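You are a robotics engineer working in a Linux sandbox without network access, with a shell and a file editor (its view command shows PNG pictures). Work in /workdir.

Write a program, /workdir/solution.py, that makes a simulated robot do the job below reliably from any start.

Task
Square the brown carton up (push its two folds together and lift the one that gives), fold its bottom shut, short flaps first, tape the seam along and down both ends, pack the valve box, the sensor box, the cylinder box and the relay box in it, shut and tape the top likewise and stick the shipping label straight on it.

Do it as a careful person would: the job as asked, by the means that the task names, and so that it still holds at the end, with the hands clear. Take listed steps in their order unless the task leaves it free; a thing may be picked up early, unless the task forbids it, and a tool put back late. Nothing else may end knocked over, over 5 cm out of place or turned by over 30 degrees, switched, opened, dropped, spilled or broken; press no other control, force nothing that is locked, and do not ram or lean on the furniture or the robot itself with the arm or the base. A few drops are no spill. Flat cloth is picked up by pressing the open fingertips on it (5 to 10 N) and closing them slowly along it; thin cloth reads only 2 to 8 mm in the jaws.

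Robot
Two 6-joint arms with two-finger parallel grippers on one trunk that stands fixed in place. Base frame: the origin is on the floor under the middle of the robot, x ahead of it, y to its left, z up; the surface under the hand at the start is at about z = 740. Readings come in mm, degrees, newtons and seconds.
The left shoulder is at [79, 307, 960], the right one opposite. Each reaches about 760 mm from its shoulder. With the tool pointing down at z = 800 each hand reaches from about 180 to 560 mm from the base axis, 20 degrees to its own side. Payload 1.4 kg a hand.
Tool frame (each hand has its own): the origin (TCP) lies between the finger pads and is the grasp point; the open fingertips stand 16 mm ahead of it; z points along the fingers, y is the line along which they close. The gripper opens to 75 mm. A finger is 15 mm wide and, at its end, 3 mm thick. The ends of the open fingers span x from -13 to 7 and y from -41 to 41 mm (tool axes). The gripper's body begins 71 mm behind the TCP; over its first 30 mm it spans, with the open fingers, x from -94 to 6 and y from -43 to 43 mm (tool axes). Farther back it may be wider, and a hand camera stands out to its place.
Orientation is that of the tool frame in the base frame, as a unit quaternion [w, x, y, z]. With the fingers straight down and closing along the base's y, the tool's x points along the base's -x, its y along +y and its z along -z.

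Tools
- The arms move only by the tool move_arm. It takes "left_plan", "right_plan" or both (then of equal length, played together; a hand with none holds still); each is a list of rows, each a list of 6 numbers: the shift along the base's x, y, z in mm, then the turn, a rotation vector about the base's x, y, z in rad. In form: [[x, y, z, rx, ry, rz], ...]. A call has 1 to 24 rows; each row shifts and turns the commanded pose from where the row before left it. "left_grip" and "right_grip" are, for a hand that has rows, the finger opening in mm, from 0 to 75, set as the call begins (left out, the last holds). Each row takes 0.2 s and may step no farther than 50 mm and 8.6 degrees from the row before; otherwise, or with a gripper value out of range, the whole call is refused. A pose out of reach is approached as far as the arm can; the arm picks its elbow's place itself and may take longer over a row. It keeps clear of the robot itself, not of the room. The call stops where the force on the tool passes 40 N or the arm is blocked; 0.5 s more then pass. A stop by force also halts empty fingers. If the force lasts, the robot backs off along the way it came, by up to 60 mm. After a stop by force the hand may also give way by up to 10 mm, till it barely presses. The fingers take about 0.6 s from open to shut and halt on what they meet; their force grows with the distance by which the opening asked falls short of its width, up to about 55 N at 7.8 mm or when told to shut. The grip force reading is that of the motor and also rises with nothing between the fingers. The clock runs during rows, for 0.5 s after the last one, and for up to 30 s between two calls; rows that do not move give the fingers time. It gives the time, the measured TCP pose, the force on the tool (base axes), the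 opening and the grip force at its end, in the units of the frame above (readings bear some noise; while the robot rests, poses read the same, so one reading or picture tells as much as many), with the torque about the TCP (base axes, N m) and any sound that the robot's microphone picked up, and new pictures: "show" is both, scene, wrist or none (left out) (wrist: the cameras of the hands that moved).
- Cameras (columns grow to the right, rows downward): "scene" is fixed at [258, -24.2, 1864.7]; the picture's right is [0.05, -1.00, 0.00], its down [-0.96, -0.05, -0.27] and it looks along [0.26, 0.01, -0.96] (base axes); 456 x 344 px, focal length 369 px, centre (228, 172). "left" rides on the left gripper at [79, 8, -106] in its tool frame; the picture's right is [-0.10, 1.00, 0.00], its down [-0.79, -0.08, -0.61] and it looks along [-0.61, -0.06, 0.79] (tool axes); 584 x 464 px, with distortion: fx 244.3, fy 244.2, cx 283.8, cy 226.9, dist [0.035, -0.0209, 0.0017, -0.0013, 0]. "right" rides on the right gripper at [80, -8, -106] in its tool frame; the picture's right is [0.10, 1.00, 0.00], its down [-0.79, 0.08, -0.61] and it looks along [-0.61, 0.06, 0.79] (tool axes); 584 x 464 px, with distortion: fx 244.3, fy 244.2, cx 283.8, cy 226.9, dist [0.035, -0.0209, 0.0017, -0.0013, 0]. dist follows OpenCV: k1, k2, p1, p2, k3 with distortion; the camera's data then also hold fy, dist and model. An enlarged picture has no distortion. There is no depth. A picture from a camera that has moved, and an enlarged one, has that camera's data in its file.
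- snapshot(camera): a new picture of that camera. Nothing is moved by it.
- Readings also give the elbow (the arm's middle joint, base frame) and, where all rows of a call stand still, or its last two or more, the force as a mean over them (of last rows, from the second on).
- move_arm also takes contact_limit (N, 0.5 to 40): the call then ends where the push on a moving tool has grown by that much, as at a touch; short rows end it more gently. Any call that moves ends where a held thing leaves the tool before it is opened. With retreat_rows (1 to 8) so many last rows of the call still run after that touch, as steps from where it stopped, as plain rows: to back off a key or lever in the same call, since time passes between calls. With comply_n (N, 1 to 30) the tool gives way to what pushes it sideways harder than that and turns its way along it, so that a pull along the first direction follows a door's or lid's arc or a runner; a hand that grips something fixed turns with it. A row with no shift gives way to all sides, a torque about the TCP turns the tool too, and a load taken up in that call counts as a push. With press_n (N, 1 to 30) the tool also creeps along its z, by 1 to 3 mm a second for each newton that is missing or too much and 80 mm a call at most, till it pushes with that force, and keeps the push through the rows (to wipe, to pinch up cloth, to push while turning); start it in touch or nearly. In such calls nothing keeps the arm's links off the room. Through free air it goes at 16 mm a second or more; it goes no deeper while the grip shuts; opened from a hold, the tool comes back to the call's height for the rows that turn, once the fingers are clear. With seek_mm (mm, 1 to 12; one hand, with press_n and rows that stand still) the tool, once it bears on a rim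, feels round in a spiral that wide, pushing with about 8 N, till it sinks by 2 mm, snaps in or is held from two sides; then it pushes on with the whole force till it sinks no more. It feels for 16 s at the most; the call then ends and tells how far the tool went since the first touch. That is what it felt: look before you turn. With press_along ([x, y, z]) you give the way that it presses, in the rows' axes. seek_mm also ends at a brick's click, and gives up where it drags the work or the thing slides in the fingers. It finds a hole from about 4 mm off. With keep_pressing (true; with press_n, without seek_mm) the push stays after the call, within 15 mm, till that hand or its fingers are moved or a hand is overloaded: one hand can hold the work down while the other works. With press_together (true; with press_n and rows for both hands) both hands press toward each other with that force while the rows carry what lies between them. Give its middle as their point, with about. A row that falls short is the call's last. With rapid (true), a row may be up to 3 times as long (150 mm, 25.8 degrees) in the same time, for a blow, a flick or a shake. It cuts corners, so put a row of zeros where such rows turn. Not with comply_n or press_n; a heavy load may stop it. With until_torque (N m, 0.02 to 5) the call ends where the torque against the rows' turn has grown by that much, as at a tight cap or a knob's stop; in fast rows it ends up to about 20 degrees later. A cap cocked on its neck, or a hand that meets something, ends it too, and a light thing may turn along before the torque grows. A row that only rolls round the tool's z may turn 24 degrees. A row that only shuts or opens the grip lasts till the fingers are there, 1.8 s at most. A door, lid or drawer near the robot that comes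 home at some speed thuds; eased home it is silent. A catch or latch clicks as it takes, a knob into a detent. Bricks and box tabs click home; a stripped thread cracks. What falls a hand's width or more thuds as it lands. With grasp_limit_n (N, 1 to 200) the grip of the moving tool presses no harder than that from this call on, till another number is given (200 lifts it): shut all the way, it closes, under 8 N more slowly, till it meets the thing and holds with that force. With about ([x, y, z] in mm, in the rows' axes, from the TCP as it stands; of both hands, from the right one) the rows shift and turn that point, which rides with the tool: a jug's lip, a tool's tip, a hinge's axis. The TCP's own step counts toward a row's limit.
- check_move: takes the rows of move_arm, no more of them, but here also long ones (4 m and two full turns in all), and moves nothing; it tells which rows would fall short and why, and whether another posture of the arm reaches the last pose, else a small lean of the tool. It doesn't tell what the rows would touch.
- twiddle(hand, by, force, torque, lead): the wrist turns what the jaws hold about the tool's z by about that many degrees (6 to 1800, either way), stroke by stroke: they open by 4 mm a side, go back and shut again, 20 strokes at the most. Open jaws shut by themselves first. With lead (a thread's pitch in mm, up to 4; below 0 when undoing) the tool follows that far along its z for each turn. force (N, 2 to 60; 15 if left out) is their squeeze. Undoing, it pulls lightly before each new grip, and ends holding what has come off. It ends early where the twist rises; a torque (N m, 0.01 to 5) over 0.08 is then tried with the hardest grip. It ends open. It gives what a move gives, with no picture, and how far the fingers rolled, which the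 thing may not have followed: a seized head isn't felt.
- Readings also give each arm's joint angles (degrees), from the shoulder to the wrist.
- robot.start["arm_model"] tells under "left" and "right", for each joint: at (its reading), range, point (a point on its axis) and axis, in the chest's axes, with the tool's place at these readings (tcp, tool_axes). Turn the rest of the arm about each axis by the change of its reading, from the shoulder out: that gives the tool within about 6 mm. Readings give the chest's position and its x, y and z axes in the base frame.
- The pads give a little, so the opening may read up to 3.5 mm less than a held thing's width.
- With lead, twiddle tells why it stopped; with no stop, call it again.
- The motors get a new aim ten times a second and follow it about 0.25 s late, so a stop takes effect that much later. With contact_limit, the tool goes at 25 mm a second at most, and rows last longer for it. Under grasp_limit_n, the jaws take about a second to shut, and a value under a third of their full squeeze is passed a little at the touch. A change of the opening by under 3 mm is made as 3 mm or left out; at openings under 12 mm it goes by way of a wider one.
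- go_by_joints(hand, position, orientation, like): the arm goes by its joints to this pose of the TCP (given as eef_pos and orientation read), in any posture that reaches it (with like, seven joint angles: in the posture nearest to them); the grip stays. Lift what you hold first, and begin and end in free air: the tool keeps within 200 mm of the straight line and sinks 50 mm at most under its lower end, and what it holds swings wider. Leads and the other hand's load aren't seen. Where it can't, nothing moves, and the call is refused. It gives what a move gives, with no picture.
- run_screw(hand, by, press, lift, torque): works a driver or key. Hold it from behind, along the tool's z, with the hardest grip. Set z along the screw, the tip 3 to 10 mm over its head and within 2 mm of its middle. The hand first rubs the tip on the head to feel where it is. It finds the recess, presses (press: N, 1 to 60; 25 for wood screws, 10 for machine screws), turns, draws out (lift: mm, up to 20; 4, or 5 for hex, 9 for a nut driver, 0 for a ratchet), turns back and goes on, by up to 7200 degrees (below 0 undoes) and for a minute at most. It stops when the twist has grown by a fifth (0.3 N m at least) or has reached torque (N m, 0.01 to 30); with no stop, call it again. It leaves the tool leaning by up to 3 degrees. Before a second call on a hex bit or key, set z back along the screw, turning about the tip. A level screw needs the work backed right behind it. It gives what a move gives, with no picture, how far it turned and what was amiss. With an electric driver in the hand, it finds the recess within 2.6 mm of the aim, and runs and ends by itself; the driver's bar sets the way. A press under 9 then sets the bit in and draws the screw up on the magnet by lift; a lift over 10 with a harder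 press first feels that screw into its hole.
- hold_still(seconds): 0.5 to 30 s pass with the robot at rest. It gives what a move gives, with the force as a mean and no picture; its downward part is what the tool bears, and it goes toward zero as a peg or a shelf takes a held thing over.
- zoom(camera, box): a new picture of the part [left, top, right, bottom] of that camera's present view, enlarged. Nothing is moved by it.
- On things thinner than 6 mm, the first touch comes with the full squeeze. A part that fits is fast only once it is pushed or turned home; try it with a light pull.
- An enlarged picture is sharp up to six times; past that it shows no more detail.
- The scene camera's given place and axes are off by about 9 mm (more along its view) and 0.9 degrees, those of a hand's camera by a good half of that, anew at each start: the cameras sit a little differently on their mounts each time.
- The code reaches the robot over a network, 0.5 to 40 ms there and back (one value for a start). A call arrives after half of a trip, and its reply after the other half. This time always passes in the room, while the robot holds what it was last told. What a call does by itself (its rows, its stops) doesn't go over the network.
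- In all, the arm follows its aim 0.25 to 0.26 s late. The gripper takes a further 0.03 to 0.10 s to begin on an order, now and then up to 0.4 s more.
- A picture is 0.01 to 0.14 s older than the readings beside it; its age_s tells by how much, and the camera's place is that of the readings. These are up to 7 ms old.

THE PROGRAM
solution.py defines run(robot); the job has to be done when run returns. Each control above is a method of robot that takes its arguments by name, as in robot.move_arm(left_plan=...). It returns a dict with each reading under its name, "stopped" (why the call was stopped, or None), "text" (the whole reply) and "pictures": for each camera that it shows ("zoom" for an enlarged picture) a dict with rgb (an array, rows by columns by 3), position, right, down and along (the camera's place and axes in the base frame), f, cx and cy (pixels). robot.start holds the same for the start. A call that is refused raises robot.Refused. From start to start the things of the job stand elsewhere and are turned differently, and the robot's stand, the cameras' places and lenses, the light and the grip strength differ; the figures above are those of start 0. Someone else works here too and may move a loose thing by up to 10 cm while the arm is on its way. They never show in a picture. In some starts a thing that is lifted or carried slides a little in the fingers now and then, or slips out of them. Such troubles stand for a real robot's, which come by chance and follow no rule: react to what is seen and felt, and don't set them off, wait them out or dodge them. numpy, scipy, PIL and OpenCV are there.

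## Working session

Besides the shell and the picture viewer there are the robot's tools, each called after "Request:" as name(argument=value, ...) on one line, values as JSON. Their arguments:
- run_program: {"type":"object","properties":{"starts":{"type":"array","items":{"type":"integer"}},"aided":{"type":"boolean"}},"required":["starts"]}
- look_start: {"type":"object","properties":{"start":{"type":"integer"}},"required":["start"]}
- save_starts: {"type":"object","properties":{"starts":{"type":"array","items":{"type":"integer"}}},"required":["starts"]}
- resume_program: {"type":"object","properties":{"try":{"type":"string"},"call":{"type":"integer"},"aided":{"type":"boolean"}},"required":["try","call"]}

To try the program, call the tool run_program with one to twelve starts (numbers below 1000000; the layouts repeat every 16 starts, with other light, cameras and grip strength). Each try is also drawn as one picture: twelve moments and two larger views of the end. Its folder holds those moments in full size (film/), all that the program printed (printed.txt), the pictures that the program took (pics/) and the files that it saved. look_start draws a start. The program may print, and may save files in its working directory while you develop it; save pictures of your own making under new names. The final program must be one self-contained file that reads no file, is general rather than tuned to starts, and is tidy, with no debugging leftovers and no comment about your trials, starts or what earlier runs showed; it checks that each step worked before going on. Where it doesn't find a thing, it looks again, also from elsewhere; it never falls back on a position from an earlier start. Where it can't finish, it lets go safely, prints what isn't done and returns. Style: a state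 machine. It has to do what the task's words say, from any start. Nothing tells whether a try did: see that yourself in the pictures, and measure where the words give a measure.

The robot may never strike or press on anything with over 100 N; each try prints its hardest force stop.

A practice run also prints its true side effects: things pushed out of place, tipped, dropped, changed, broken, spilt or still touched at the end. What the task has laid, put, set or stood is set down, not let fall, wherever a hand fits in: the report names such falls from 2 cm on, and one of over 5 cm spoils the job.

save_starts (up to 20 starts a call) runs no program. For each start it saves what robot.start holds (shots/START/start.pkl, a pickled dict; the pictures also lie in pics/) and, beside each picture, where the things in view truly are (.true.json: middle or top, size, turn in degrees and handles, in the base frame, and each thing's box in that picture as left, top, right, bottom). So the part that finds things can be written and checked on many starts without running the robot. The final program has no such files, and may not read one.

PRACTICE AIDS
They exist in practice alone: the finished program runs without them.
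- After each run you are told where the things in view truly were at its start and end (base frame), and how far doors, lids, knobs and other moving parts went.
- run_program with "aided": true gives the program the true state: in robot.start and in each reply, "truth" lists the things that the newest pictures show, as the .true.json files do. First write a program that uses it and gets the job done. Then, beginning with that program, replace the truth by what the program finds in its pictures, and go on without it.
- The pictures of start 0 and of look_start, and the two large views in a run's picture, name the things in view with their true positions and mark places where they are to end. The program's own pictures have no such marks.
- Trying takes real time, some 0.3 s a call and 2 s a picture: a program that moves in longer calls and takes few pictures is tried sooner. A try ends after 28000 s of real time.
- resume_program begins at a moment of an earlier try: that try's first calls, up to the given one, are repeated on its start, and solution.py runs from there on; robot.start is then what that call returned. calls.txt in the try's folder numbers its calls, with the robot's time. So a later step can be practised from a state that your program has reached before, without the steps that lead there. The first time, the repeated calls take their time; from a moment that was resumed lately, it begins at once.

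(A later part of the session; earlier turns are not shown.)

View /workdir/v/a.png

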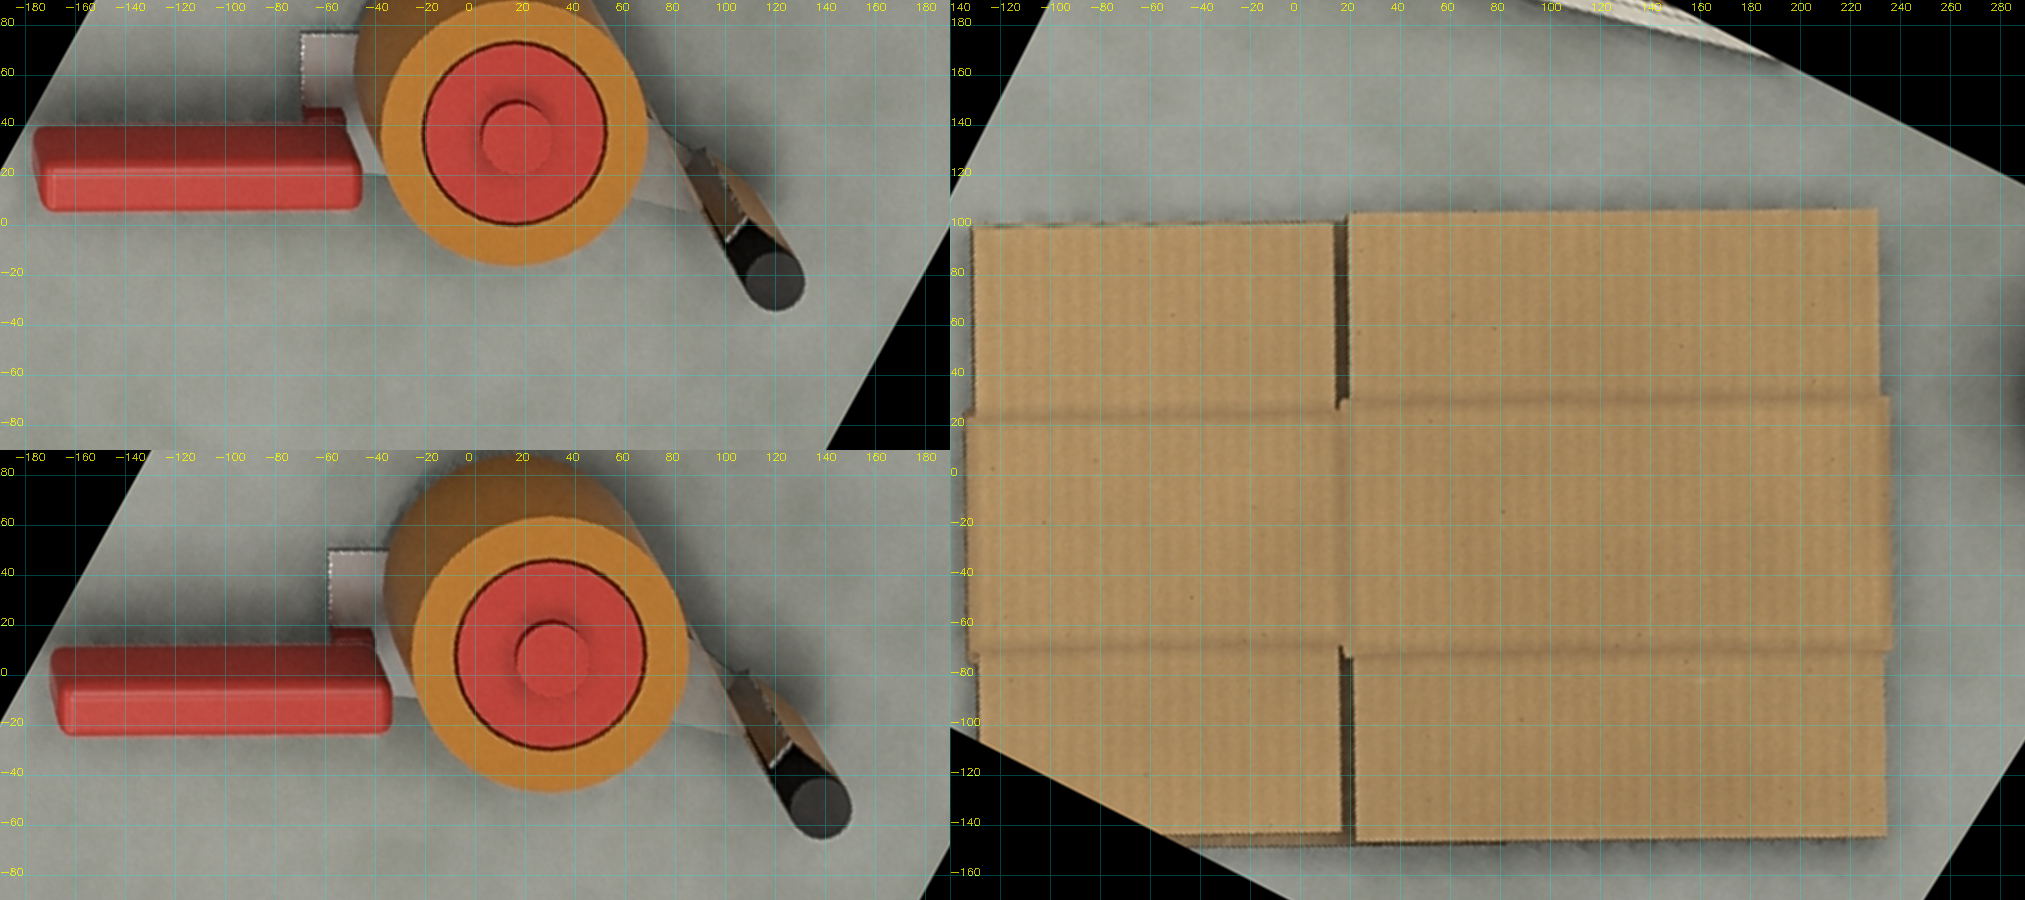

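```bash
cd /workdir && ls && cat kin.py mot.py dev.py
```

```text
__pycache__
dev.py
exp1.py
k0.py
kin.py
lay.py
mont.py
mot.py
pics
rect.py
runs
shots
show.sh
solution.py
start0
t.py
v
import numpy as np
from scipy.spatial.transform import Rotation

SIDE = {"left": 1.0, "right": -1.0}
UP = np.array([0.0, 0.0, 1.0])
Q_LOW = np.radians([-148, -88, 2, -88, 2, -118])
Q_HIGH = np.radians([173, 118, 175, 88, 178, 118])
UPPER, FORE, FORE_BEND, WRIST = 264.0, np.hypot(245, 60), np.arctan2(60, 245), 74.0
TCP_OFFSET = np.array([44.0, 0.0, 166.3])
TOOL_AT_ZERO = np.array([[0.0, 0, 1], [0, 1, 0], [-1, 0, 0]])


def vec(*a):
    return np.array(a, float)


def unit(v):
    v = np.asarray(v, float)
    return v / np.linalg.norm(v)


def rot(axis, angle):
    return Rotation.from_rotvec(unit(axis) * angle).as_matrix()


def rx(a):
    c, s = np.cos(a), np.sin(a)
    return np.array([[1, 0, 0], [0, c, -s], [0, s, c]])


def ry(a):
    c, s = np.cos(a), np.sin(a)
    return np.array([[c, 0, s], [0, 1, 0], [-s, 0, c]])


def rz(a):
    c, s = np.cos(a), np.sin(a)
    return np.array([[c, -s, 0], [s, c, 0], [0, 0, 1]])


def pose(p=(0, 0, 0), R=None):
    T = np.eye(4)
    T[:3, 3] = p
    if R is not None:
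        T[:3, :3] = R
    return T


def inv(T):
    return pose(-T[:3, :3].T @ T[:3, 3], T[:3, :3].T)


def apply(T, p):
    return np.asarray(p, float) @ T[:3, :3].T + T[:3, 3]


def turn_between(A, B):
    return Rotation.from_matrix(B[:3, :3] @ A[:3, :3].T).as_rotvec()


def chain(hand, q):
    """Shoulder, elbow, two wrist points and the tool pose for six joint angles."""
    s = SIDE[hand]
    R = rz(-s * q[0])
    shoulder = vec(60, 300 * s, 960) + 20 * R[:, 0]
    R = R @ ry(q[1])
    elbow = shoulder + UPPER * R[:, 2]
    R = R @ ry(q[2] - np.pi / 2)
    wrist = elbow + R @ vec(245, 0, 60)
    R = R @ ry(q[3])
    cross = wrist + WRIST * R[:, 0]
    R = R @ rz(s * (q[4] - np.pi / 2)) @ rx(-s * q[5]) @ TOOL_AT_ZERO
    return shoulder, elbow, wrist, cross, pose(cross + R @ TCP_OFFSET, R)


def fk(hand, q):
    return chain(hand, q)[-1]


def ik(hand, T):
    """Joint angles for a tool pose and their distance (rad) from the nearest limit; below 0 is out of reach."""
    s = SIDE[hand]
    w = T[:3, 3] - T[:3, :3] @ TCP_OFFSET - vec(60, 300 * s, 960)
    swing = np.arctan2(w[1], w[0])
    M = rz(-swing) @ T[:3, :3] @ TOOL_AT_ZERO.T
    pitch = np.arctan2(-M[2, 0], M[0, 0])
    if pitch < -np.pi / 2:
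        pitch += 2 * np.pi
    yaw = np.arcsin(np.clip(M[1, 0], -1, 1))
    roll = np.arctan2(-M[1, 2], M[1, 1])
    r = np.hypot(w[0], w[1]) - 20 - WRIST * np.cos(pitch)
    z = w[2] + WRIST * np.sin(pitch)
    c = (r * r + z * z - UPPER ** 2 - FORE ** 2) / (2 * UPPER * FORE)
    bend = np.arccos(np.clip(c, -1, 1))
    lean = np.arctan2(r, z) - np.arctan2(FORE * np.sin(bend), UPPER + FORE * np.cos(bend))
    elbow = bend + FORE_BEND
    q = vec(-s * swing, lean, elbow, pitch - lean - elbow + np.pi / 2, np.pi / 2 + s * yaw, -s * roll)
    margin = min((q - Q_LOW).min(), (Q_HIGH - q).min(), 0.5 * (bend - 0.25) if c < 1 else 0.875 - c)
    return q, margin


def jacobian(hand, q):
    """Tool motion (m, rad) per radian of each joint."""
    T = fk(hand, q)
    moved = [fk(hand, q + 1e-4 * e) for e in np.eye(6)]
    return np.array([[*(M[:3, 3] - T[:3, 3]) / 1000, *turn_between(T, M)] for M in moved]).T / 1e-4
from kin import *


def blend(A, B, t):
    return pose(A[:3, 3] + t * (B[:3, 3] - A[:3, 3]), Rotation.from_rotvec(t * turn_between(A, B)).as_matrix() @ A[:3, :3])


def steps_needed(A, B, mm, deg):
    return max(1, int(np.ceil(max(np.linalg.norm(B[:3, 3] - A[:3, 3]) / mm, np.degrees(np.linalg.norm(turn_between(A, B))) / deg) - 1e-6)))


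def shifted(T, d):
    return pose(T[:3, 3] + d, T[:3, :3])


def tool(p, z, x=None, y=None):
    """Tool pose at p with the fingers along z and its x (or y) as near as can be to the one given."""
    z = unit(z)
    if x is None:
        x = np.cross(y, z)
    x = unit(x - z * np.dot(x, z))
    return pose(p, np.column_stack([x, np.cross(z, x), z]))


class Arms:
    def __init__(self, robot):
        self.robot = robot
        self.now, self.force, self.gap, self.q, self.torque = {}, {}, {}, {}, {}
        self.read(robot.start if "left_eef_pos" in robot.start else robot.hold_still(seconds=0.5))
        self.aim = {h: self.now[h].copy() for h in SIDE}

    def read(self, reply):
        self.reply = reply
        for h in SIDE:
            w, x, y, z = reply[h + "_orientation"]
            self.now[h] = pose(reply[h + "_eef_pos"], Rotation.from_quat([x, y, z, w]).as_matrix())
            self.force[h] = vec(*reply[h + "_wrist_force"])
            self.torque[h] = vec(*reply[h + "_ft_torque"])
            self.gap[h] = reply[h + "_opening"]
            self.q[h] = np.radians(np.delete(reply[h + "_joint angles"], 2))

    def play(self, paths, grip=None, **options):
        """Plays lists of tool poses, one row each. Gives False where a call was stopped."""
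        n = max(len(p) for p in paths.values())
        paths = {h: list(p) + [p[-1]] * (n - len(p)) for h, p in paths.items()}
        for first in range(0, n, 24):
            call = dict(options)
            for h, path in paths.items():
                rows = []
                for T in path[first:first + 24]:
                    rows.append([float(v) for v in (*(T[:3, 3] - self.aim[h][:3, 3]), *turn_between(self.aim[h], T))])
                    self.aim[h] = T
                call[h + "_plan"] = rows
                if grip and h in grip and first == 0:
                    call[h + "_grip"] = float(grip[h])
            self.read(self.robot.move_arm(**call))
            stopped = self.reply["stopped"]
            for h in paths:
                if stopped or h + " hand out of reach" in self.reply["text"]:
                    self.aim[h] = self.now[h].copy()
            if stopped:
                return False
        return True

    def move(self, goals, mm=40, deg=8, grip=None, **options):
        """Straight moves through the given poses, both hands in step."""
        goals = {h: g if isinstance(g, list) else [g] for h, g in goals.items()}
        paths = {h: [] for h in goals}
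        last = {h: self.aim[h] for h in goals}
        for k in range(max(len(g) for g in goals.values())):
            nxt = {h: g[min(k, len(g) - 1)] for h, g in goals.items()}
            n = max(steps_needed(last[h], nxt[h], mm, deg) for h in goals)
            for h in goals:
                paths[h] += [blend(last[h], nxt[h], (i + 1) / n) for i in range(n)]
            last = nxt
        return self.play(paths, grip, **options)

    def joint_path(self, hand, T, start=None):
        A = self.aim[hand] if start is None else start
        qa, qb = ik(hand, A)[0], ik(hand, T)[0]
        n = steps_needed(A, T, 45, 8)
        while True:
            path = [fk(hand, qa + (qb - qa) * (i + 1) / n) for i in range(n)]
            if all(steps_needed(a, b, 48, 8.4) == 1 for a, b in zip([A] + path, path)) or n > 200:
                return path
            n += 1

    def swing(self, goals, grip=None, **options):
        return self.play({h: self.joint_path(h, T) for h, T in goals.items()}, grip, **options)

    def grip(self, hand, opening, **options):
        self.play({hand: [self.aim[hand]]}, {hand: opening}, **options)
        return self.gap[hand]
import numpy as np, pickle, time, os
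from PIL import Image
from mot import *
np.set_printoptions(precision=1,suppress=True,linewidth=200)
_log=open('log.txt','a',buffering=1)
def log(*a): print(*a,file=_log)
class Spy:
    """wraps robot: counts calls, logs stops and sounds"""
    def __init__(s,robot):
        s.r=robot; s.start=robot.start; s.Refused=robot.Refused; s.n=0; s.truth={}
        s.take(robot.start)
    def take(s,r):
        for t in r.get('truth',[]) or []: s.truth[t['name']]=t
    def __getattr__(s,name):
        f=getattr(s.r,name)
        def g(**k):
            r=f(**k); s.n+=1; s.take(r)
            std=('time','left_','right_','chest','left joints allow','right joints allow','stops so far')
            ex=[l for l in r['text'].split('\n') if not l.startswith(std) and 'times; it has' not in l and l.strip()]
            if ex: log(f'   [{s.n}] {name}:',' | '.join(ex))
            return r
        return g
def project(pic,P):
    d=np.asarray(P,float)-pic['position']
    z=d@pic['along']
    return np.stack([pic['cx']+pic['f']*(d@pic['right'])/z, pic['cy']+pic['f']*(d@pic['down'])/z],-1)
def zoom_at(robot,cam,P,size,camera='scene'):
    u,v=project(cam,P); H,W=cam['rgb'].shape[:2]
    w=min(W,size*cam['f']/((np.asarray(P)-cam['position'])@cam['along'])); h=w*H/W
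    u=np.clip(u,w/2,W-w/2); v=np.clip(v,h/2,H-h/2)
    return robot.zoom(camera=camera,box=[int(round(x)) for x in (u-w/2,v-h/2,u+w/2,v+h/2)])['pictures']['zoom']
def state(A,tag=''):
    log(f'[{A.robot.n}] {tag} t={A.reply["time"]}',*[f"{h[0].upper()} p{A.now[h][:3,3]} e{A.now[h][:3,3]-A.aim[h][:3,3]} F{A.force[h]} g{A.gap[h]}" for h in SIDE])
def carton_state(robot):
    T=robot.truth; c=T.get('brown carton',{})
    s=f"   carton {c.get('centre')} yaw {c.get('yaw')} tilt {c.get('tilt')} |"
    for n,t in sorted(T.items()):
        if 'now' in t and abs(t['now'])>1.5 and 'back wall' not in n: s+=' '+''.join(w[0] for w in n.split()[2:])+f"={t['now']:.0f}"
    log(s)
def joints(A,h):
    J=jacobian(h,A.q[h]); tau=J.T@np.r_[A.force[h],A.torque[h]]
    log('      ',h,'dq',np.degrees(A.q[h]-ik(h,A.aim[h])[0]).round(2).tolist(),'tau',tau.round(2).tolist())
K=vec(80,80,80,10,10,10)
def loaded(h,T,F,at=vec(0,0,16)):
    q=ik(h,T)[0]; W=np.r_[F,np.cross(T[:3,:3]@at/1000,F)]
    return fk(h,q+jacobian(h,q).T@W/K)
def tip(p,z,**k):
    return tool(p-16*unit(z),z,**k)
def tipnow(A,h): return apply(A.now[h],vec(0,0,16))
import glob
class DevArms(Arms):
    """remembers the commanded poses per call so that a resumed run knows them"""
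    def __init__(s,robot):
        s.hist={}
        Arms.__init__(s,robot)
        key=s.key(robot.start)
        if robot.start.get('time',0)>0:
            best=None
            for f in sorted(glob.glob('/workdir/runs/*/aims.pkl'),key=os.path.getmtime)[::-1][:40]:
                for k,a in load_all(f):
                    d=np.abs(np.array(k)-key).sum()
                    if best is None or d<best[0]: best=(d,a,f)
                if best and best[0]<0.01: break
            if best and best[0]<8: log('resumed',best[0],best[2]); s.aim=best[1]
        s.out=open('aims.pkl','wb')
    def key(s,r): return np.r_[r['time']*10,r['left_eef_pos'],r['right_eef_pos']]
    def play(s,*a,**k):
        ok=Arms.play(s,*a,**k); s.dump(); return ok
    def dump(s):
        pickle.dump((s.key(s.reply),dict(s.aim)),s.out); s.out.flush()
    def wait(s,t):
        s.read(s.robot.hold_still(seconds=t)); s.dump()
def load_all(f):
    out=[]
    with open(f,'rb') as h:
        while True:
            try: out.append(pickle.load(h))
            except Exception: return out
```

```bash
cd /workdir && cat exp1.py && cat show.sh lay.py mont.py rect.py && cat solution.py && ls runs
```

```text
from dev import *
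def trial(robot,A,tl,hl,tr,hr,xt=0.3):
    c=robot.truth['brown carton']; C=pose(vec(*c['centre'][:2],0),rz(np.radians(c['yaw']+90)))
    W=lambda *p: apply(C,p); D=lambda *d: C[:3,:3]@vec(*d)
    L=lambda p: tip(p,D(xt,-np.tan(np.radians(tl)),-1),y=D(0,1,0))
    R=lambda p: tip(p,D(xt,np.tan(np.radians(tr)),-1),y=D(0,1,0))
    P={'left':L,'right':R}; S={'left':-1,'right':1}
    off=np.clip(-100-c['centre'][1],-4,4)
    A.swing({'left':L(W(0,122,765)),'right':R(W(0,-272,765))},grip={'left':0,'right':0})
    A.move({'left':L(W(0,122,732)),'right':R(W(0,-272,732))},mm=6)
    z={h:tipnow(A,h)[2] for h in SIDE}
    goal={'left':W(0,122,z['left']+hl),'right':W(0,-272,z['right']+hr)}
    A.move({h:P[h](goal[h]+vec(0,0,5 if goal[h][2]>z[h] else -2)) for h in SIDE},mm=6)
    for k in range(7):
        for h in SIDE: goal[h]=goal[h]+D(0,S[h]*3+off/7,0)
        A.move({h:shifted(A.aim[h],D(0,S[h]*3+off/7,.7*(goal[h]-tipnow(A,h))[2])) for h in SIDE},mm=8)
    p={h:tipnow(A,h) for h in SIDE}
    hs=[round(p[h][2]-z[h],1) for h in SIDE]
    res=[]
    for f,dz in ((7,0),(7,15),(10,15),(13,15),(16,15),(20,15),(24,15)):
        if not A.move({'left':loaded('left',L(p['left']),D(0,-f,-3)),'right':loaded('right',R(p['right']+vec(0,0,dz)),D(0,f,0))},mm=15,deg=5): res.append('stop'); break
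        lw=robot.truth['brown carton left wall']['now']
        d=(tipnow(A,'left')-tipnow(A,'right'))@D(0,1,0)
        res.append(f"{f}:{lw}/{tipnow(A,'right')[2]-p['right'][2]:.0f}")
        if lw>3.2: res.append('OPEN'); break
        if d<350: res.append('slip'); break
    log(f'tl {tl} hl {hl} tr {tr} hr {hr} xt {xt}',[float(x) for x in hs],*res[-3:])
    A.move({'left':loaded('left',L(p['left']),D(0,-5,-3)),'right':loaded('right',R(p['right']),D(0,5,-2))},mm=25,deg=8)
    A.move({h:[P[h](p[h]-S[h]*D(0,10,0)+vec(0,0,2)),P[h](p[h]-S[h]*D(0,12,0)+vec(0,0,25))] for h in SIDE},mm=12,deg=8)
    if robot.truth['brown carton left wall']['now']>2.1: log('rest',robot.truth['brown carton left wall']['now'])
#!/bin/bash
# show.sh [cols] [scale] [pattern] : log + montage of last run
d=$(ls -d runs/* | sort -t/ -k2 -n | tail -1); echo $d; cat $d/log.txt; rm -f v/a.png
python3 mont.py v/a.png ${1:-4} ${2:-1} $(ls $d/pics/*${3:-zoom}.png | grep -v /000_ | tail -${4:-16})
import json,pickle,numpy as np
for i in range(16):
    T={}
    for c in ('scene','left','right'):
        for t in json.load(open(f'shots/{i}/pics/000_{c}.true.json'))['things']: T[t['name']]=t
    d=pickle.load(open(f'shots/{i}/start.pkl','rb'))
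    print(i,'chest',d['chest position'],'L',d['left_eef_pos'],'R',d['right_eef_pos'],'cam',d['pictures']['scene']['position'],d['pictures']['scene']['f'], d['arm_model']['left']['point'][0])
    s='   '
    for n in ['brown carton','brown carton back wall','red tape gun','shipping label','valve box','sensor box','cylinder box','relay box']:
        if n in T: s+=f"{n.split()[-2 if 'box' in n else -1]}:{[int(x) for x in T[n]['centre']]},{T[n].get('yaw','')} "
    print(s)
    print('   ',[ (n,T[n].get('size')) for n in T if 'flap' not in n and 'wall' not in n] if i in(1,5) else '')
import sys
from PIL import Image, ImageDraw
import os
def mont(out, files, cols=2, scale=1.0):
    ims=[Image.open(f).convert('RGB') for f in files]
    if scale!=1: ims=[i.resize((int(i.width*scale),int(i.height*scale)),Image.LANCZOS) for i in ims]
    W=max(i.width for i in ims);H=max(i.height for i in ims)
    rows=(len(ims)+cols-1)//cols
    m=Image.new('RGB',(W*cols,H*rows))
    for k,i in enumerate(ims):
        m.paste(i,((k%cols)*W,(k//cols)*H))
        ImageDraw.Draw(m).text(((k%cols)*W+2,(k//cols)*H+2),os.path.basename(files[k])[:-4],fill=(255,255,0))
    m.save(out)
if __name__=='__main__':
    mont(sys.argv[1],sys.argv[4:],int(sys.argv[2]),float(sys.argv[3]))
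import pickle,cv2,glob,sys
from kin import *
def project(pic,P):
    d=np.asarray(P,float)-pic['position']; z=d@pic['along']
    return np.stack([pic['cx']+pic['f']*(d@pic['right'])/z, pic['cy']+pic['f']*(d@pic['down'])/z],-1)
def rect(pic,F,xr,yr,s=2.5,grid=20):
    xs=np.arange(xr[0],xr[1],1/s); ys=np.arange(yr[1],yr[0],-1/s)
    X,Y=np.meshgrid(xs,ys); uv=project(pic,apply(F,np.stack([X,Y,0*X],-1))).astype(np.float32)
    im=cv2.remap(np.ascontiguousarray(pic['rgb'][...,::-1]),uv[...,0],uv[...,1],cv2.INTER_CUBIC)
    o=im.copy()
    for x in range(int(np.ceil(xr[0]/grid))*grid,xr[1],grid):
        c=int((x-xr[0])*s); cv2.line(o,(c,0),(c,len(ys)),(255,255,0),1); cv2.putText(im,str(x),(c-10,10),0,.35,(0,255,255))
    for y in range(int(np.ceil(yr[0]/grid))*grid,yr[1],grid):
        r=int((yr[1]-y)*s); cv2.line(o,(0,r),(len(xs),r),(255,255,0),1); cv2.putText(im,str(y),(0,r),0,.35,(0,255,255))
    return cv2.addWeighted(im,.75,o,.25,0)
import sys; sys.path.insert(0,'/workdir')
from dev import *
def run(robot):
    robot=Spy(robot); A=DevArms(robot); cam=robot.start['pictures']['scene']
    A.swing({'right':tool(vec(450,-600,950),vec(.5,-.4,-1),x=vec(-1,0,0))},show='both')
    A.swing({'right':tool(vec(150,-700,1100),vec(.2,-1,-1),x=vec(0,0,-1))})
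    robot.snapshot(camera='scene')
    T=robot.truth; log(T['red tape gun'],T['label feeder'])
    G=vec(*T['red tape gun']['centre'])
    pics={}
    pics['gun']=zoom_at(robot,cam,G,420)
    pics['carton']=zoom_at(robot,cam,vec(457,-290,750),480)
    pics['label']=zoom_at(robot,cam,vec(*T['shipping label']['centre']),260)
    pickle.dump((pics,T),open('pics.pkl','wb'))
002_start0
003_start5
004_start5
005_start5
006_start5
007_start5
008_start5
009_start5
010_start5
011_start5
012_start5
013_start15
014_start15
015_start5
016_start15
017_start15
```

View /workdir/start0/pics/000_scene.png

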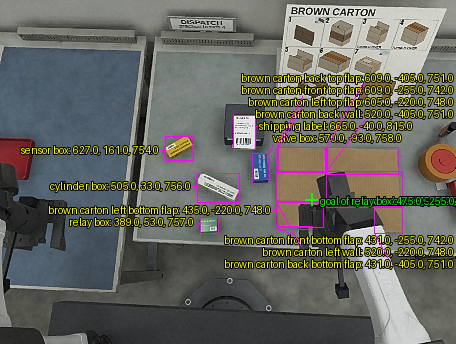

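```bash
cd /workdir && python3 lay.py; ls runs/010_start5 runs/017_start15/pics; cat runs/010_start5/calls.txt | cut -c1-200; cat runs/010_start5/log.txt | cut -c1-260
```

```text
0 chest [-0.1, -0.1, 960.1] L [294.7, 410.7, 1000.9] R [322.1, -229.0, 955.8] cam [ 258.   -24.2 1864.7] 369.2 [60.0, 300.0, -40.9]
   carton:[520, -255, 742],-90.0 wall:[520, -405, 751], label:[665, -40, 815],-90.0 valve:[570, -93, 758],-175.0 sensor:[627, 161, 754],123.0 cylinder:[505, 33, 756],67.0 relay:[389, 53, 757],-84.0 
    
1 chest [0.0, -0.1, 959.9] L [281.6, 428.5, 979.9] R [347.2, -261.5, 981.6] cam [ 348.5 -231.4 1874.6] 438.1 [60.0, 300.0, -40.9]
   carton:[520, -205, 742],-90.0 wall:[520, -355, 751], label:[665, 10, 815],-90.0 valve:[457, 202, 758],-145.0 sensor:[409, 15, 754],-85.0 cylinder:[610, 170, 756],90.0 relay:[574, -47, 757],66.0 
    [('brown carton', [220.0, 101.0, 4.0]), ('valve box', [85.0, 45.0, 36.0]), ('brown carton inside', [208.0, 138.0]), ('sensor box', [80.0, 36.0, 28.0]), ('cylinder box', [125.0, 34.0, 32.0]), ('relay box', [50.0, 40.0, 34.0]), ('shipping label', [64.0, 104.0, 0.0])]
2 chest [-0.0, -0.0, 960.1] L [275.0, 443.8, 956.2] R [357.6, -167.6, 956.0] cam [ 357.4 -208.6 1879.7] 372.8 [60.0, 300.0, -40.9]
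   carton:[520, -205, 742],-90.0 wall:[520, -355, 751], label:[665, 10, 815],-90.0 valve:[633, 165, 758],-150.0 sensor:[423, 197, 754],-33.0 cylinder:[495, 81, 756],106.0 relay:[550, 277, 757],53.0 
    
3 chest [-0.0, 0.0, 959.9] L [280.7, 180.6, 1011.7] R [320.5, -95.8, 957.0] cam [ 189.6  -19.2 1831.5] 390.2 [60.0, 300.0, -40.9]
   carton:[312, -94, 742],-59.0 wall:[388, -223, 751], label:[566, 118, 815],-93.0 valve:[440, 136, 758],-11.0 sensor:[572, 311, 754],60.0 cylinder:[297, 167, 756],171.0 relay:[479, 249, 757],60.0 
    
4 chest [0.2, -0.1, 960.0] L [298.4, 402.9, 954.3] R [310.3, -243.9, 1023.9] cam [ 200.2 -360.  1849.4] 413.8 [60.0, 300.0, -40.9]
   carton:[497, -312, 742],-100.0 wall:[470, -460, 751], label:[535, -37, 815],-102.0 valve:[637, 125, 758],-9.0 sensor:[434, -104, 754],175.0 cylinder:[419, 43, 756],44.0 relay:[402, 166, 757],-60.0 
    
5 chest [0.2, 0.2, 960.1] L [359.9, 163.1, 956.4] R [324.2, -76.4, 956.7] cam [ 238.8 -316.4 1786.2] 364.4 [60.0, 300.0, -40.9]
   carton:[420, -105, 742],-90.0 wall:[420, -255, 751], label:[565, 110, 815],-90.0 valve:[462, 112, 758],30.0 sensor:[295, 196, 754],174.0 cylinder:[303, 260, 756],0.0 relay:[389, 335, 757],-121.0 
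    [('brown carton', [220.0, 101.0, 4.0]), ('valve box', [85.0, 45.0, 36.0]), ('brown carton inside', [208.0, 138.0]), ('sensor box', [80.0, 36.0, 28.0]), ('cylinder box', [125.0, 34.0, 32.0]), ('relay box', [50.0, 40.0, 34.0]), ('shipping label', [64.0, 104.0, 0.0]), ('label feeder', [120.0, 118.0, 75.0])]
6 chest [0.1, 0.0, 960.1] L [308.7, 369.1, 953.0] R [287.1, -306.8, 954.8] cam [ 184.7 -200.5 1890.1] 348.7 [60.0, 300.0, -40.9]
   carton:[420, -305, 742],-90.0 wall:[420, -455, 751], label:[565, -90, 815],-90.0 valve:[594, 38, 758],-134.0 sensor:[478, -114, 754],33.0 cylinder:[332, 37, 756],-138.0 relay:[344, -75, 757],-103.0 
    
7 chest [0.1, 0.1, 960.2] L [293.4, 409.3, 954.6] R [339.8, -294.4, 955.6] cam [ 429.1 -765.9 1722. ] 429.7 [60.0, 300.0, -40.9]
   carton:[547, -290, 742],-105.0 wall:[507, -434, 751], label:[740, -58, 815],-75.0 valve:[527, 158, 758],-95.0 sensor:[637, -102, 754],167.0 cylinder:[498, 29, 756],55.0 relay:[664, 148, 757],91.0 
    
8 chest [-0.0, 0.1, 960.1] L [286.7, 429.3, 953.9] R [368.0, -203.5, 955.6] cam [ 293.9  201.8 1845.5] 367.6 [60.0, 300.0, -40.9]
   carton:[520, -205, 742],-90.0 wall:[520, -355, 751], label:[665, 10, 815],-90.0 valve:[675, 183, 758],-8.0 sensor:[573, -12, 754],-66.0 cylinder:[459, 126, 756],84.0 relay:[384, -9, 757],-151.0 
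    
9 chest [-0.0, -0.2, 960.0] L [314.5, 110.0, 978.4] R [323.2, -226.8, 955.5] cam [ -44.5 -138.4 2101.1] 472.6 [60.0, 300.0, -40.9]
   carton:[477, -153, 742],-82.0 wall:[498, -302, 751], label:[624, 10, 815],-102.0 valve:[434, 100, 758],-24.0 sensor:[338, -15, 754],172.0 cylinder:[312, 83, 756],41.0 relay:[551, 118, 757],-96.0 
    
10 chest [-0.3, 0.3, 959.9] L [287.8, 422.2, 983.0] R [320.9, -229.7, 1004.7] cam [ 359.2  144.6 1899.4] 374.6 [60.0, 300.0, -40.9]
   carton:[560, -212, 742],-106.0 wall:[518, -356, 751], label:[712, -17, 815],-110.0 valve:[432, 139, 758],-137.0 sensor:[579, 6, 754],105.0 cylinder:[382, -46, 756],-121.0 relay:[477, 41, 757],133.0 
    
11 chest [-0.0, -0.0, 959.9] L [338.4, 209.2, 955.0] R [308.5, -127.2, 956.3] cam [ 119.4  -44.8 1753.1] 446.4 [60.0, 300.0, -40.9]
   carton:[431, -118, 742],-95.0 wall:[417, -267, 751], label:[450, 108, 815],-115.0 valve:[247, -40, 758],-88.0 sensor:[334, 163, 754],-155.0 cylinder:[325, 285, 756],-54.0 relay:[586, 253, 757],-60.0 
    
12 chest [0.1, -0.1, 959.9] L [273.4, 32.4, 956.8] R [329.4, -217.5, 955.5] cam [  -60.4 -1267.2  1991.8] 472.6 [60.0, 300.0, -40.9]
   wall:[502, -405, 751], label:[497, -13, 815],-59.0 valve:[367, -83, 758],2.0 sensor:[655, 177, 754],-132.0 cylinder:[367, 45, 756],129.0 relay:[461, 177, 757],39.0 
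    
13 chest [-0.1, 0.0, 960.1] L [276.5, 446.3, 1012.7] R [355.7, -171.1, 956.1] cam [ 309.1  128.  1845.4] 326.4 [60.0, 300.0, -40.9]
   carton:[471, -189, 742],-73.0 wall:[514, -333, 751], label:[682, 13, 815],-89.0 valve:[549, 4, 758],-11.0 sensor:[665, 247, 754],-51.0 cylinder:[437, 79, 756],7.0 relay:[439, 222, 757],-39.0 
    
14 chest [-0.1, 0.0, 960.2] L [280.4, 439.7, 953.9] R [299.1, -149.5, 1001.4] cam [ 292.5 -324.7 1838.4] 385.2 [60.0, 300.0, -40.9]
   carton:[470, -205, 742],-90.0 wall:[470, -355, 751], label:[615, 10, 815],-90.0 valve:[669, 112, 758],172.0 sensor:[483, 261, 754],2.0 cylinder:[391, 44, 756],-81.0 relay:[518, 183, 757],-68.0 
    
15 chest [0.1, -0.1, 960.0] L [278.3, 439.3, 954.6] R [361.4, -166.1, 956.1] cam [  31.4  110.3 2150.5] 472.6 [60.0, 300.0, -40.9]
   carton:[446, -217, 742],-82.0 wall:[468, -365, 751], label:[605, 66, 815],-87.0 valve:[375, 65, 758],145.0 sensor:[361, 217, 754],71.0 cylinder:[480, 123, 756],-97.0 relay:[654, 272, 757],-132.0 
    
runs/010_start5:
calls.txt
film
film.png
log.txt
pics
printed.txt
solution.py

runs/017_start15/pics:
000_left.json
000_left.png
000_right.json
000_right.png
000_scene.json
000_scene.png
001_right.json
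001_right.png
001_scene.json
001_scene.png
003_scene.json
003_scene.png
004_zoom.json
004_zoom.png
005_zoom.json
005_zoom.png
006_zoom.json
006_zoom.png
1 2.1 s move_arm
2 3.1 s move_arm
3 4.8 s move_arm
4 5.9 s move_arm
5 6.8 s move_arm
6 7.7 s move_arm
7 8.7 s move_arm
8 9.6 s move_arm
9 10.5 s move_arm
10 11.4 s move_arm
11 13.7 s move_arm
12 15.2 s move_arm
13 16.4 s move_arm
14 17.5 s move_arm
15 18.8 s move_arm
16 20.6 s move_arm
17 22.2 s move_arm
18 23.3 s move_arm
19 23.3 s zoom
20 24.6 s move_arm
21 27.7 s move_arm
22 31.2 s hold_still
23 35.0 s move_arm
24 38.1 s move_arm
25 41.6 s hold_still
26 45.5 s move_arm
27 48.6 s move_arm
28 52.1 s hold_still
29 56.1 s move_arm
30 59.2 s move_arm
31 62.7 s hold_still
32 66.4 s move_arm
33 68.9 s move_arm
34 72.4 s hold_still
35 72.4 s zoom
[3]  t=4.8 L p[421.1  27.  756.6] e[ 5.2  0.1 10.8] F[1.1 0.3 4.6] g0.0 R p[ 420.3 -391.8  756.4] e[ 3.3 -2.3  9.3] F[-1.7  0.2  4.9] g0.0
742.7881549953781 741.3089130497776
[4]  t=5.9 L p[420.9  26.9 756.9] e[ 5.  -0.   4.3] F[0.5 1.  2.8] g0.0 R p[ 418.8 -391.2  757.7] e[ 1.8 -1.7 -2.7] F[ 1.5 -0.7 -1.5] g0.0
[ 420.5 -380.5  742.6]
[ 417.7 -370.2  744.7]
[ 417.4 -363.9  746.1]
[ 417.3 -358.1  745.9] [ 3.9 -1.8 -0.7]
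[ 417.2 -351.5  746.7] [ 4.2 -2.5 -2.7]
[ 419.5 -350.6  746. ] [ 3.8 -2.9 -1.4]
   carton [419.0, -89.0, 742.0] yaw -90.0 tilt 0 | bbf=0 btf=0 bw=173 fbf=0 ftf=0 lbf=0 ltf=0 lw=7
[12] 10 t=15.2 L p[420.1  24.2 758. ] e[  6.1  48.1 -19.1] F[-3.5 12.1  3.3] g0.0 R p[ 410.2 -350.6  783. ] e[ 12.6 -52.5 -13.3] F[-5.6 -7.   1.3] g0.0
   carton [418.0, -89.0, 742.0] yaw -90.0 tilt 0 | bbf=0 btf=0 bw=170 fbf=0 ftf=0 lbf=0 ltf=0 lw=10
[13] 15 t=16.4 L p[420.2  25.  757.8] e[ 6.5 28.7 -6.3] F[ 1.7  5.1 -0.3] g0.0 R p[ 409.3 -351.6  791.3] e[  5.  -36.4 -12.6] F[-4.7 -5.5 -0.8] g0.0
   carton [417.0, -89.0, 744.0] yaw -90.0 tilt 1 | bbf=0 btf=0 bw=170 fbf=0 ftf=0 lbf=0 ltf=0 lw=10
[14] 25 t=17.5 L p[420.4  26.  757.3] e[ 7.8 14.1  2.3] F[-1.2  4.1  3.1] g0.0 R p[ 413.7 -351.2  811.4] e[  4.2 -27.8 -13.2] F[-1.9 -5.  -1.5] g0.0
   carton [419.0, -89.0, 751.0] yaw -90.0 tilt 5 | bbf=0 btf=0 bw=170 fbf=0 ftf=0 lbf=0 ltf=0 lw=10
[15] 40 t=18.8 L p[420.6  27.2 757.1] e[ 8.5 10.1  5. ] F[-0.4  4.5  3.3] g0.0 R p[ 419.1 -346.2  835.6] e[  7.1 -34.2 -18.6] F[-0.3 -8.4 -1.6] g0.0
   carton [421.0, -88.0, 758.0] yaw -89.0 tilt 9 | bbf=0 btf=0 bw=170 fbf=0 ftf=0 lbf=0 ltf=0 lw=10
[16] 60 t=20.6 L p[420.5  28.2 756.8] e[9.1 5.8 7.5] F[-0.5  2.9  4.4] g0.0 R p[ 418.8 -292.6  878. ] e[  4.8 -11.6  -4.5] F[ 4.  -5.4  0.7] g0.0
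   carton [421.0, -90.0, 742.0] yaw -88.0 tilt 0 | bbf=0 btf=0 bw=122 fbf=0 ftf=0 lbf=0 ltf=0 lw=58
[17] 80 t=22.2 L p[420.5  28.6 756.6] e[ 9.8  0.9 10. ] F[-1.5  2.5  3.3] g0.0 R p[ 417.3 -241.   896.5] e[ 2.1 -4.2  0.5] F[ 1.  -0.8  1.8] g0.0
   carton [422.0, -90.0, 743.0] yaw -88.0 tilt 1 | bbf=0 btf=0 bw=99 fbf=0 ftf=0 lbf=0 ltf=0 lw=81
[18] 90 t=23.3 L p[420.7  28.7 756.9] e[10.   1.  10.3] F[-1.3  2.   2.5] g0.0 R p[ 417.  -219.1  897. ] e[ 1.7 -7.5  1.7] F[ 1.1 -4.4  1.5] g0.0
   carton [422.0, -90.0, 743.0] yaw -89.0 tilt 1 | bbf=0 btf=0 bw=90 fbf=0 ftf=0 lbf=0 ltf=2 lw=90
[19]  t=23.3 L p[420.7  28.7 756.9] e[10.   1.  10.3] F[-1.3  2.   2.5] g0.0 R p[ 417.  -219.1  897. ] e[ 1.7 -7.5  1.7] F[ 1.1 -4.4  1.5] g0.0
   carton [422.0, -90.0, 743.0] yaw -89.0 tilt 1 | bbf=0 btf=0 bw=90 fbf=0 ftf=0 lbf=0 ltf=2 lw=90 rbf=-0 rtf=-0 rw=90
[20] 90 t=24.6 L p[420.8  28.7 756.8] e[10.1  1.  10.2] F[-2.3  3.2  3.5] g0.0 R p[ 417.2 -219.1  897.2] e[ 0.2 -6.7 -2.3] F[ 1.5 -5.2  0.1] g0.0
   carton [422.0, -90.0, 743.0] yaw -88.0 tilt 1 | bbf=0 btf=0 bw=90 fbf=0 ftf=0 lbf=0 ltf=2 lw=90 rbf=-0 rtf=-0 rw=90
   carton [421.0, -89.0, 742.0] yaw -89.0 tilt 0 | bbf=0 btf=0 bw=145 fbf=0 ftf=0 lbf=0 ltf=1 lw=35 rbf=-0 rtf=-0 rw=35
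   carton [421.0, -89.0, 742.0] yaw -89.0 tilt 0 | bbf=0 btf=0 bw=145 fbf=0 ftf=0 lbf=0 ltf=1 lw=35 rbf=-0 rtf=-0 rw=35
[23] 100 t=35.0 L p[420.8  28.7 756.8] e[10.1  1.  10.2] F[-1.2  2.   4.2] g0.0 R p[ 417.1 -189.   890.2] e[ 0.1 -2.2 -5.4] F[-0.7  1.4  0.3] g0.0
   carton [421.0, -89.0, 742.0] yaw -89.0 tilt 0 | bbf=0 btf=0 bw=145 fbf=0 ftf=0 lbf=0 ltf=1 lw=35 rbf=-0 rtf=-0 rw=35
   carton [421.0, -89.0, 742.0] yaw -89.0 tilt 0 | bbf=0 btf=0 bw=145 fbf=0 ftf=0 lbf=0 ltf=1 lw=35 rbf=-0 rtf=-0 rw=35
   carton [421.0, -89.0, 742.0] yaw -89.0 tilt 0 | bbf=0 btf=0 bw=145 fbf=0 ftf=0 lbf=0 ltf=1 lw=35 rbf=-0 rtf=-0 rw=35
[26] 110 t=45.5 L p[420.8  28.7 756.9] e[10.1  1.  10.3] F[0.5 0.8 3.4] g0.0 R p[ 421.8 -164.2  890. ] e[ 4.8 -2.4  2.7] F[ 1.3 -2.1  1.8] g0.0
   carton [421.0, -89.0, 742.0] yaw -89.0 tilt 0 | bbf=0 btf=0 bw=145 fbf=0 ftf=0 lbf=0 ltf=1 lw=35 rbf=-0 rtf=-0 rw=35
   carton [421.0, -89.0, 742.0] yaw -89.0 tilt 0 | bbf=0 btf=0 bw=145 fbf=0 ftf=0 lbf=0 ltf=1 lw=35 rbf=-0 rtf=-0 rw=35
   carton [421.0, -89.0, 742.0] yaw -89.0 tilt 0 | bbf=0 btf=0 bw=145 fbf=0 ftf=0 lbf=0 ltf=1 lw=35 rbf=-0 rtf=-0 rw=35
[29] 120 t=56.1 L p[420.8  28.6 756.9] e[10.1  0.9 10.3] F[0.4 2.1 4.6] g0.0 R p[ 420.  -140.1  879.7] e[ 3.  -1.8  5.1] F[ 0.3 -0.6  2.1] g0.0
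   carton [421.0, -89.0, 742.0] yaw -89.0 tilt 0 | bbf=0 btf=0 bw=145 fbf=0 ftf=0 lbf=0 ltf=1 lw=35 rbf=-0 rtf=-0 rw=35
   carton [421.0, -89.0, 742.0] yaw -89.0 tilt 0 | bbf=0 btf=0 bw=148 fbf=0 ftf=0 lbf=0 ltf=1 lw=32 rbf=-0 rtf=-0 rw=32
   carton [421.0, -89.0, 742.0] yaw -89.0 tilt 0 | bbf=0 btf=0 bw=148 fbf=0 ftf=0 lbf=0 ltf=1 lw=32 rbf=-0 rtf=-0 rw=32
   [32] move_arm: right hand out of reach, approached as far as the arm can: row 16 (row 16: joint 4 at its end (1 is at the shoulder); short by 8.0 mm and 3.0 degrees)
[32] 135 t=66.4 L p[420.8  28.6 756.9] e[10.1  0.9 10.3] F[0.1 2.4 4.8] g0.0 R p[ 416.9 -133.8  871.2] e[0. 0. 0.] F[-3.6 -0.8  3.4] g0.0
   carton [421.0, -89.0, 742.0] yaw -89.0 tilt 0 | bbf=0 btf=0 bw=149 fbf=0 ftf=0 lbf=0 ltf=1 lw=31 rbf=-0 rtf=-0 rw=31
   carton [421.0, -89.0, 742.0] yaw -89.0 tilt 0 | bbf=0 btf=0 bw=151 fbf=0 ftf=0 lbf=0 ltf=1 lw=29 rbf=-0 rtf=-0 rw=29
   carton [421.0, -89.0, 742.0] yaw -89.0 tilt 0 | bbf=0 btf=0 bw=151 fbf=0 ftf=0 lbf=0 ltf=1 lw=29 rbf=-0 rtf=-0 rw=29
[35]  t=72.4 L p[420.8  28.6 756.9] e[10.1  0.9 10.3] F[0.2 2.1 3.8] g0.0 R p[ 417.7 -224.6  896. ] e[ 0.7  2.8 -3.5] F[-1.3  2.7 -0.3] g0.0
   carton [421.0, -89.0, 742.0] yaw -89.0 tilt 0 | bbf=0 btf=0 bw=151 fbf=0 ftf=0 lbf=0 ltf=1 lw=29 rbf=-0 rtf=-0 rw=29
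```

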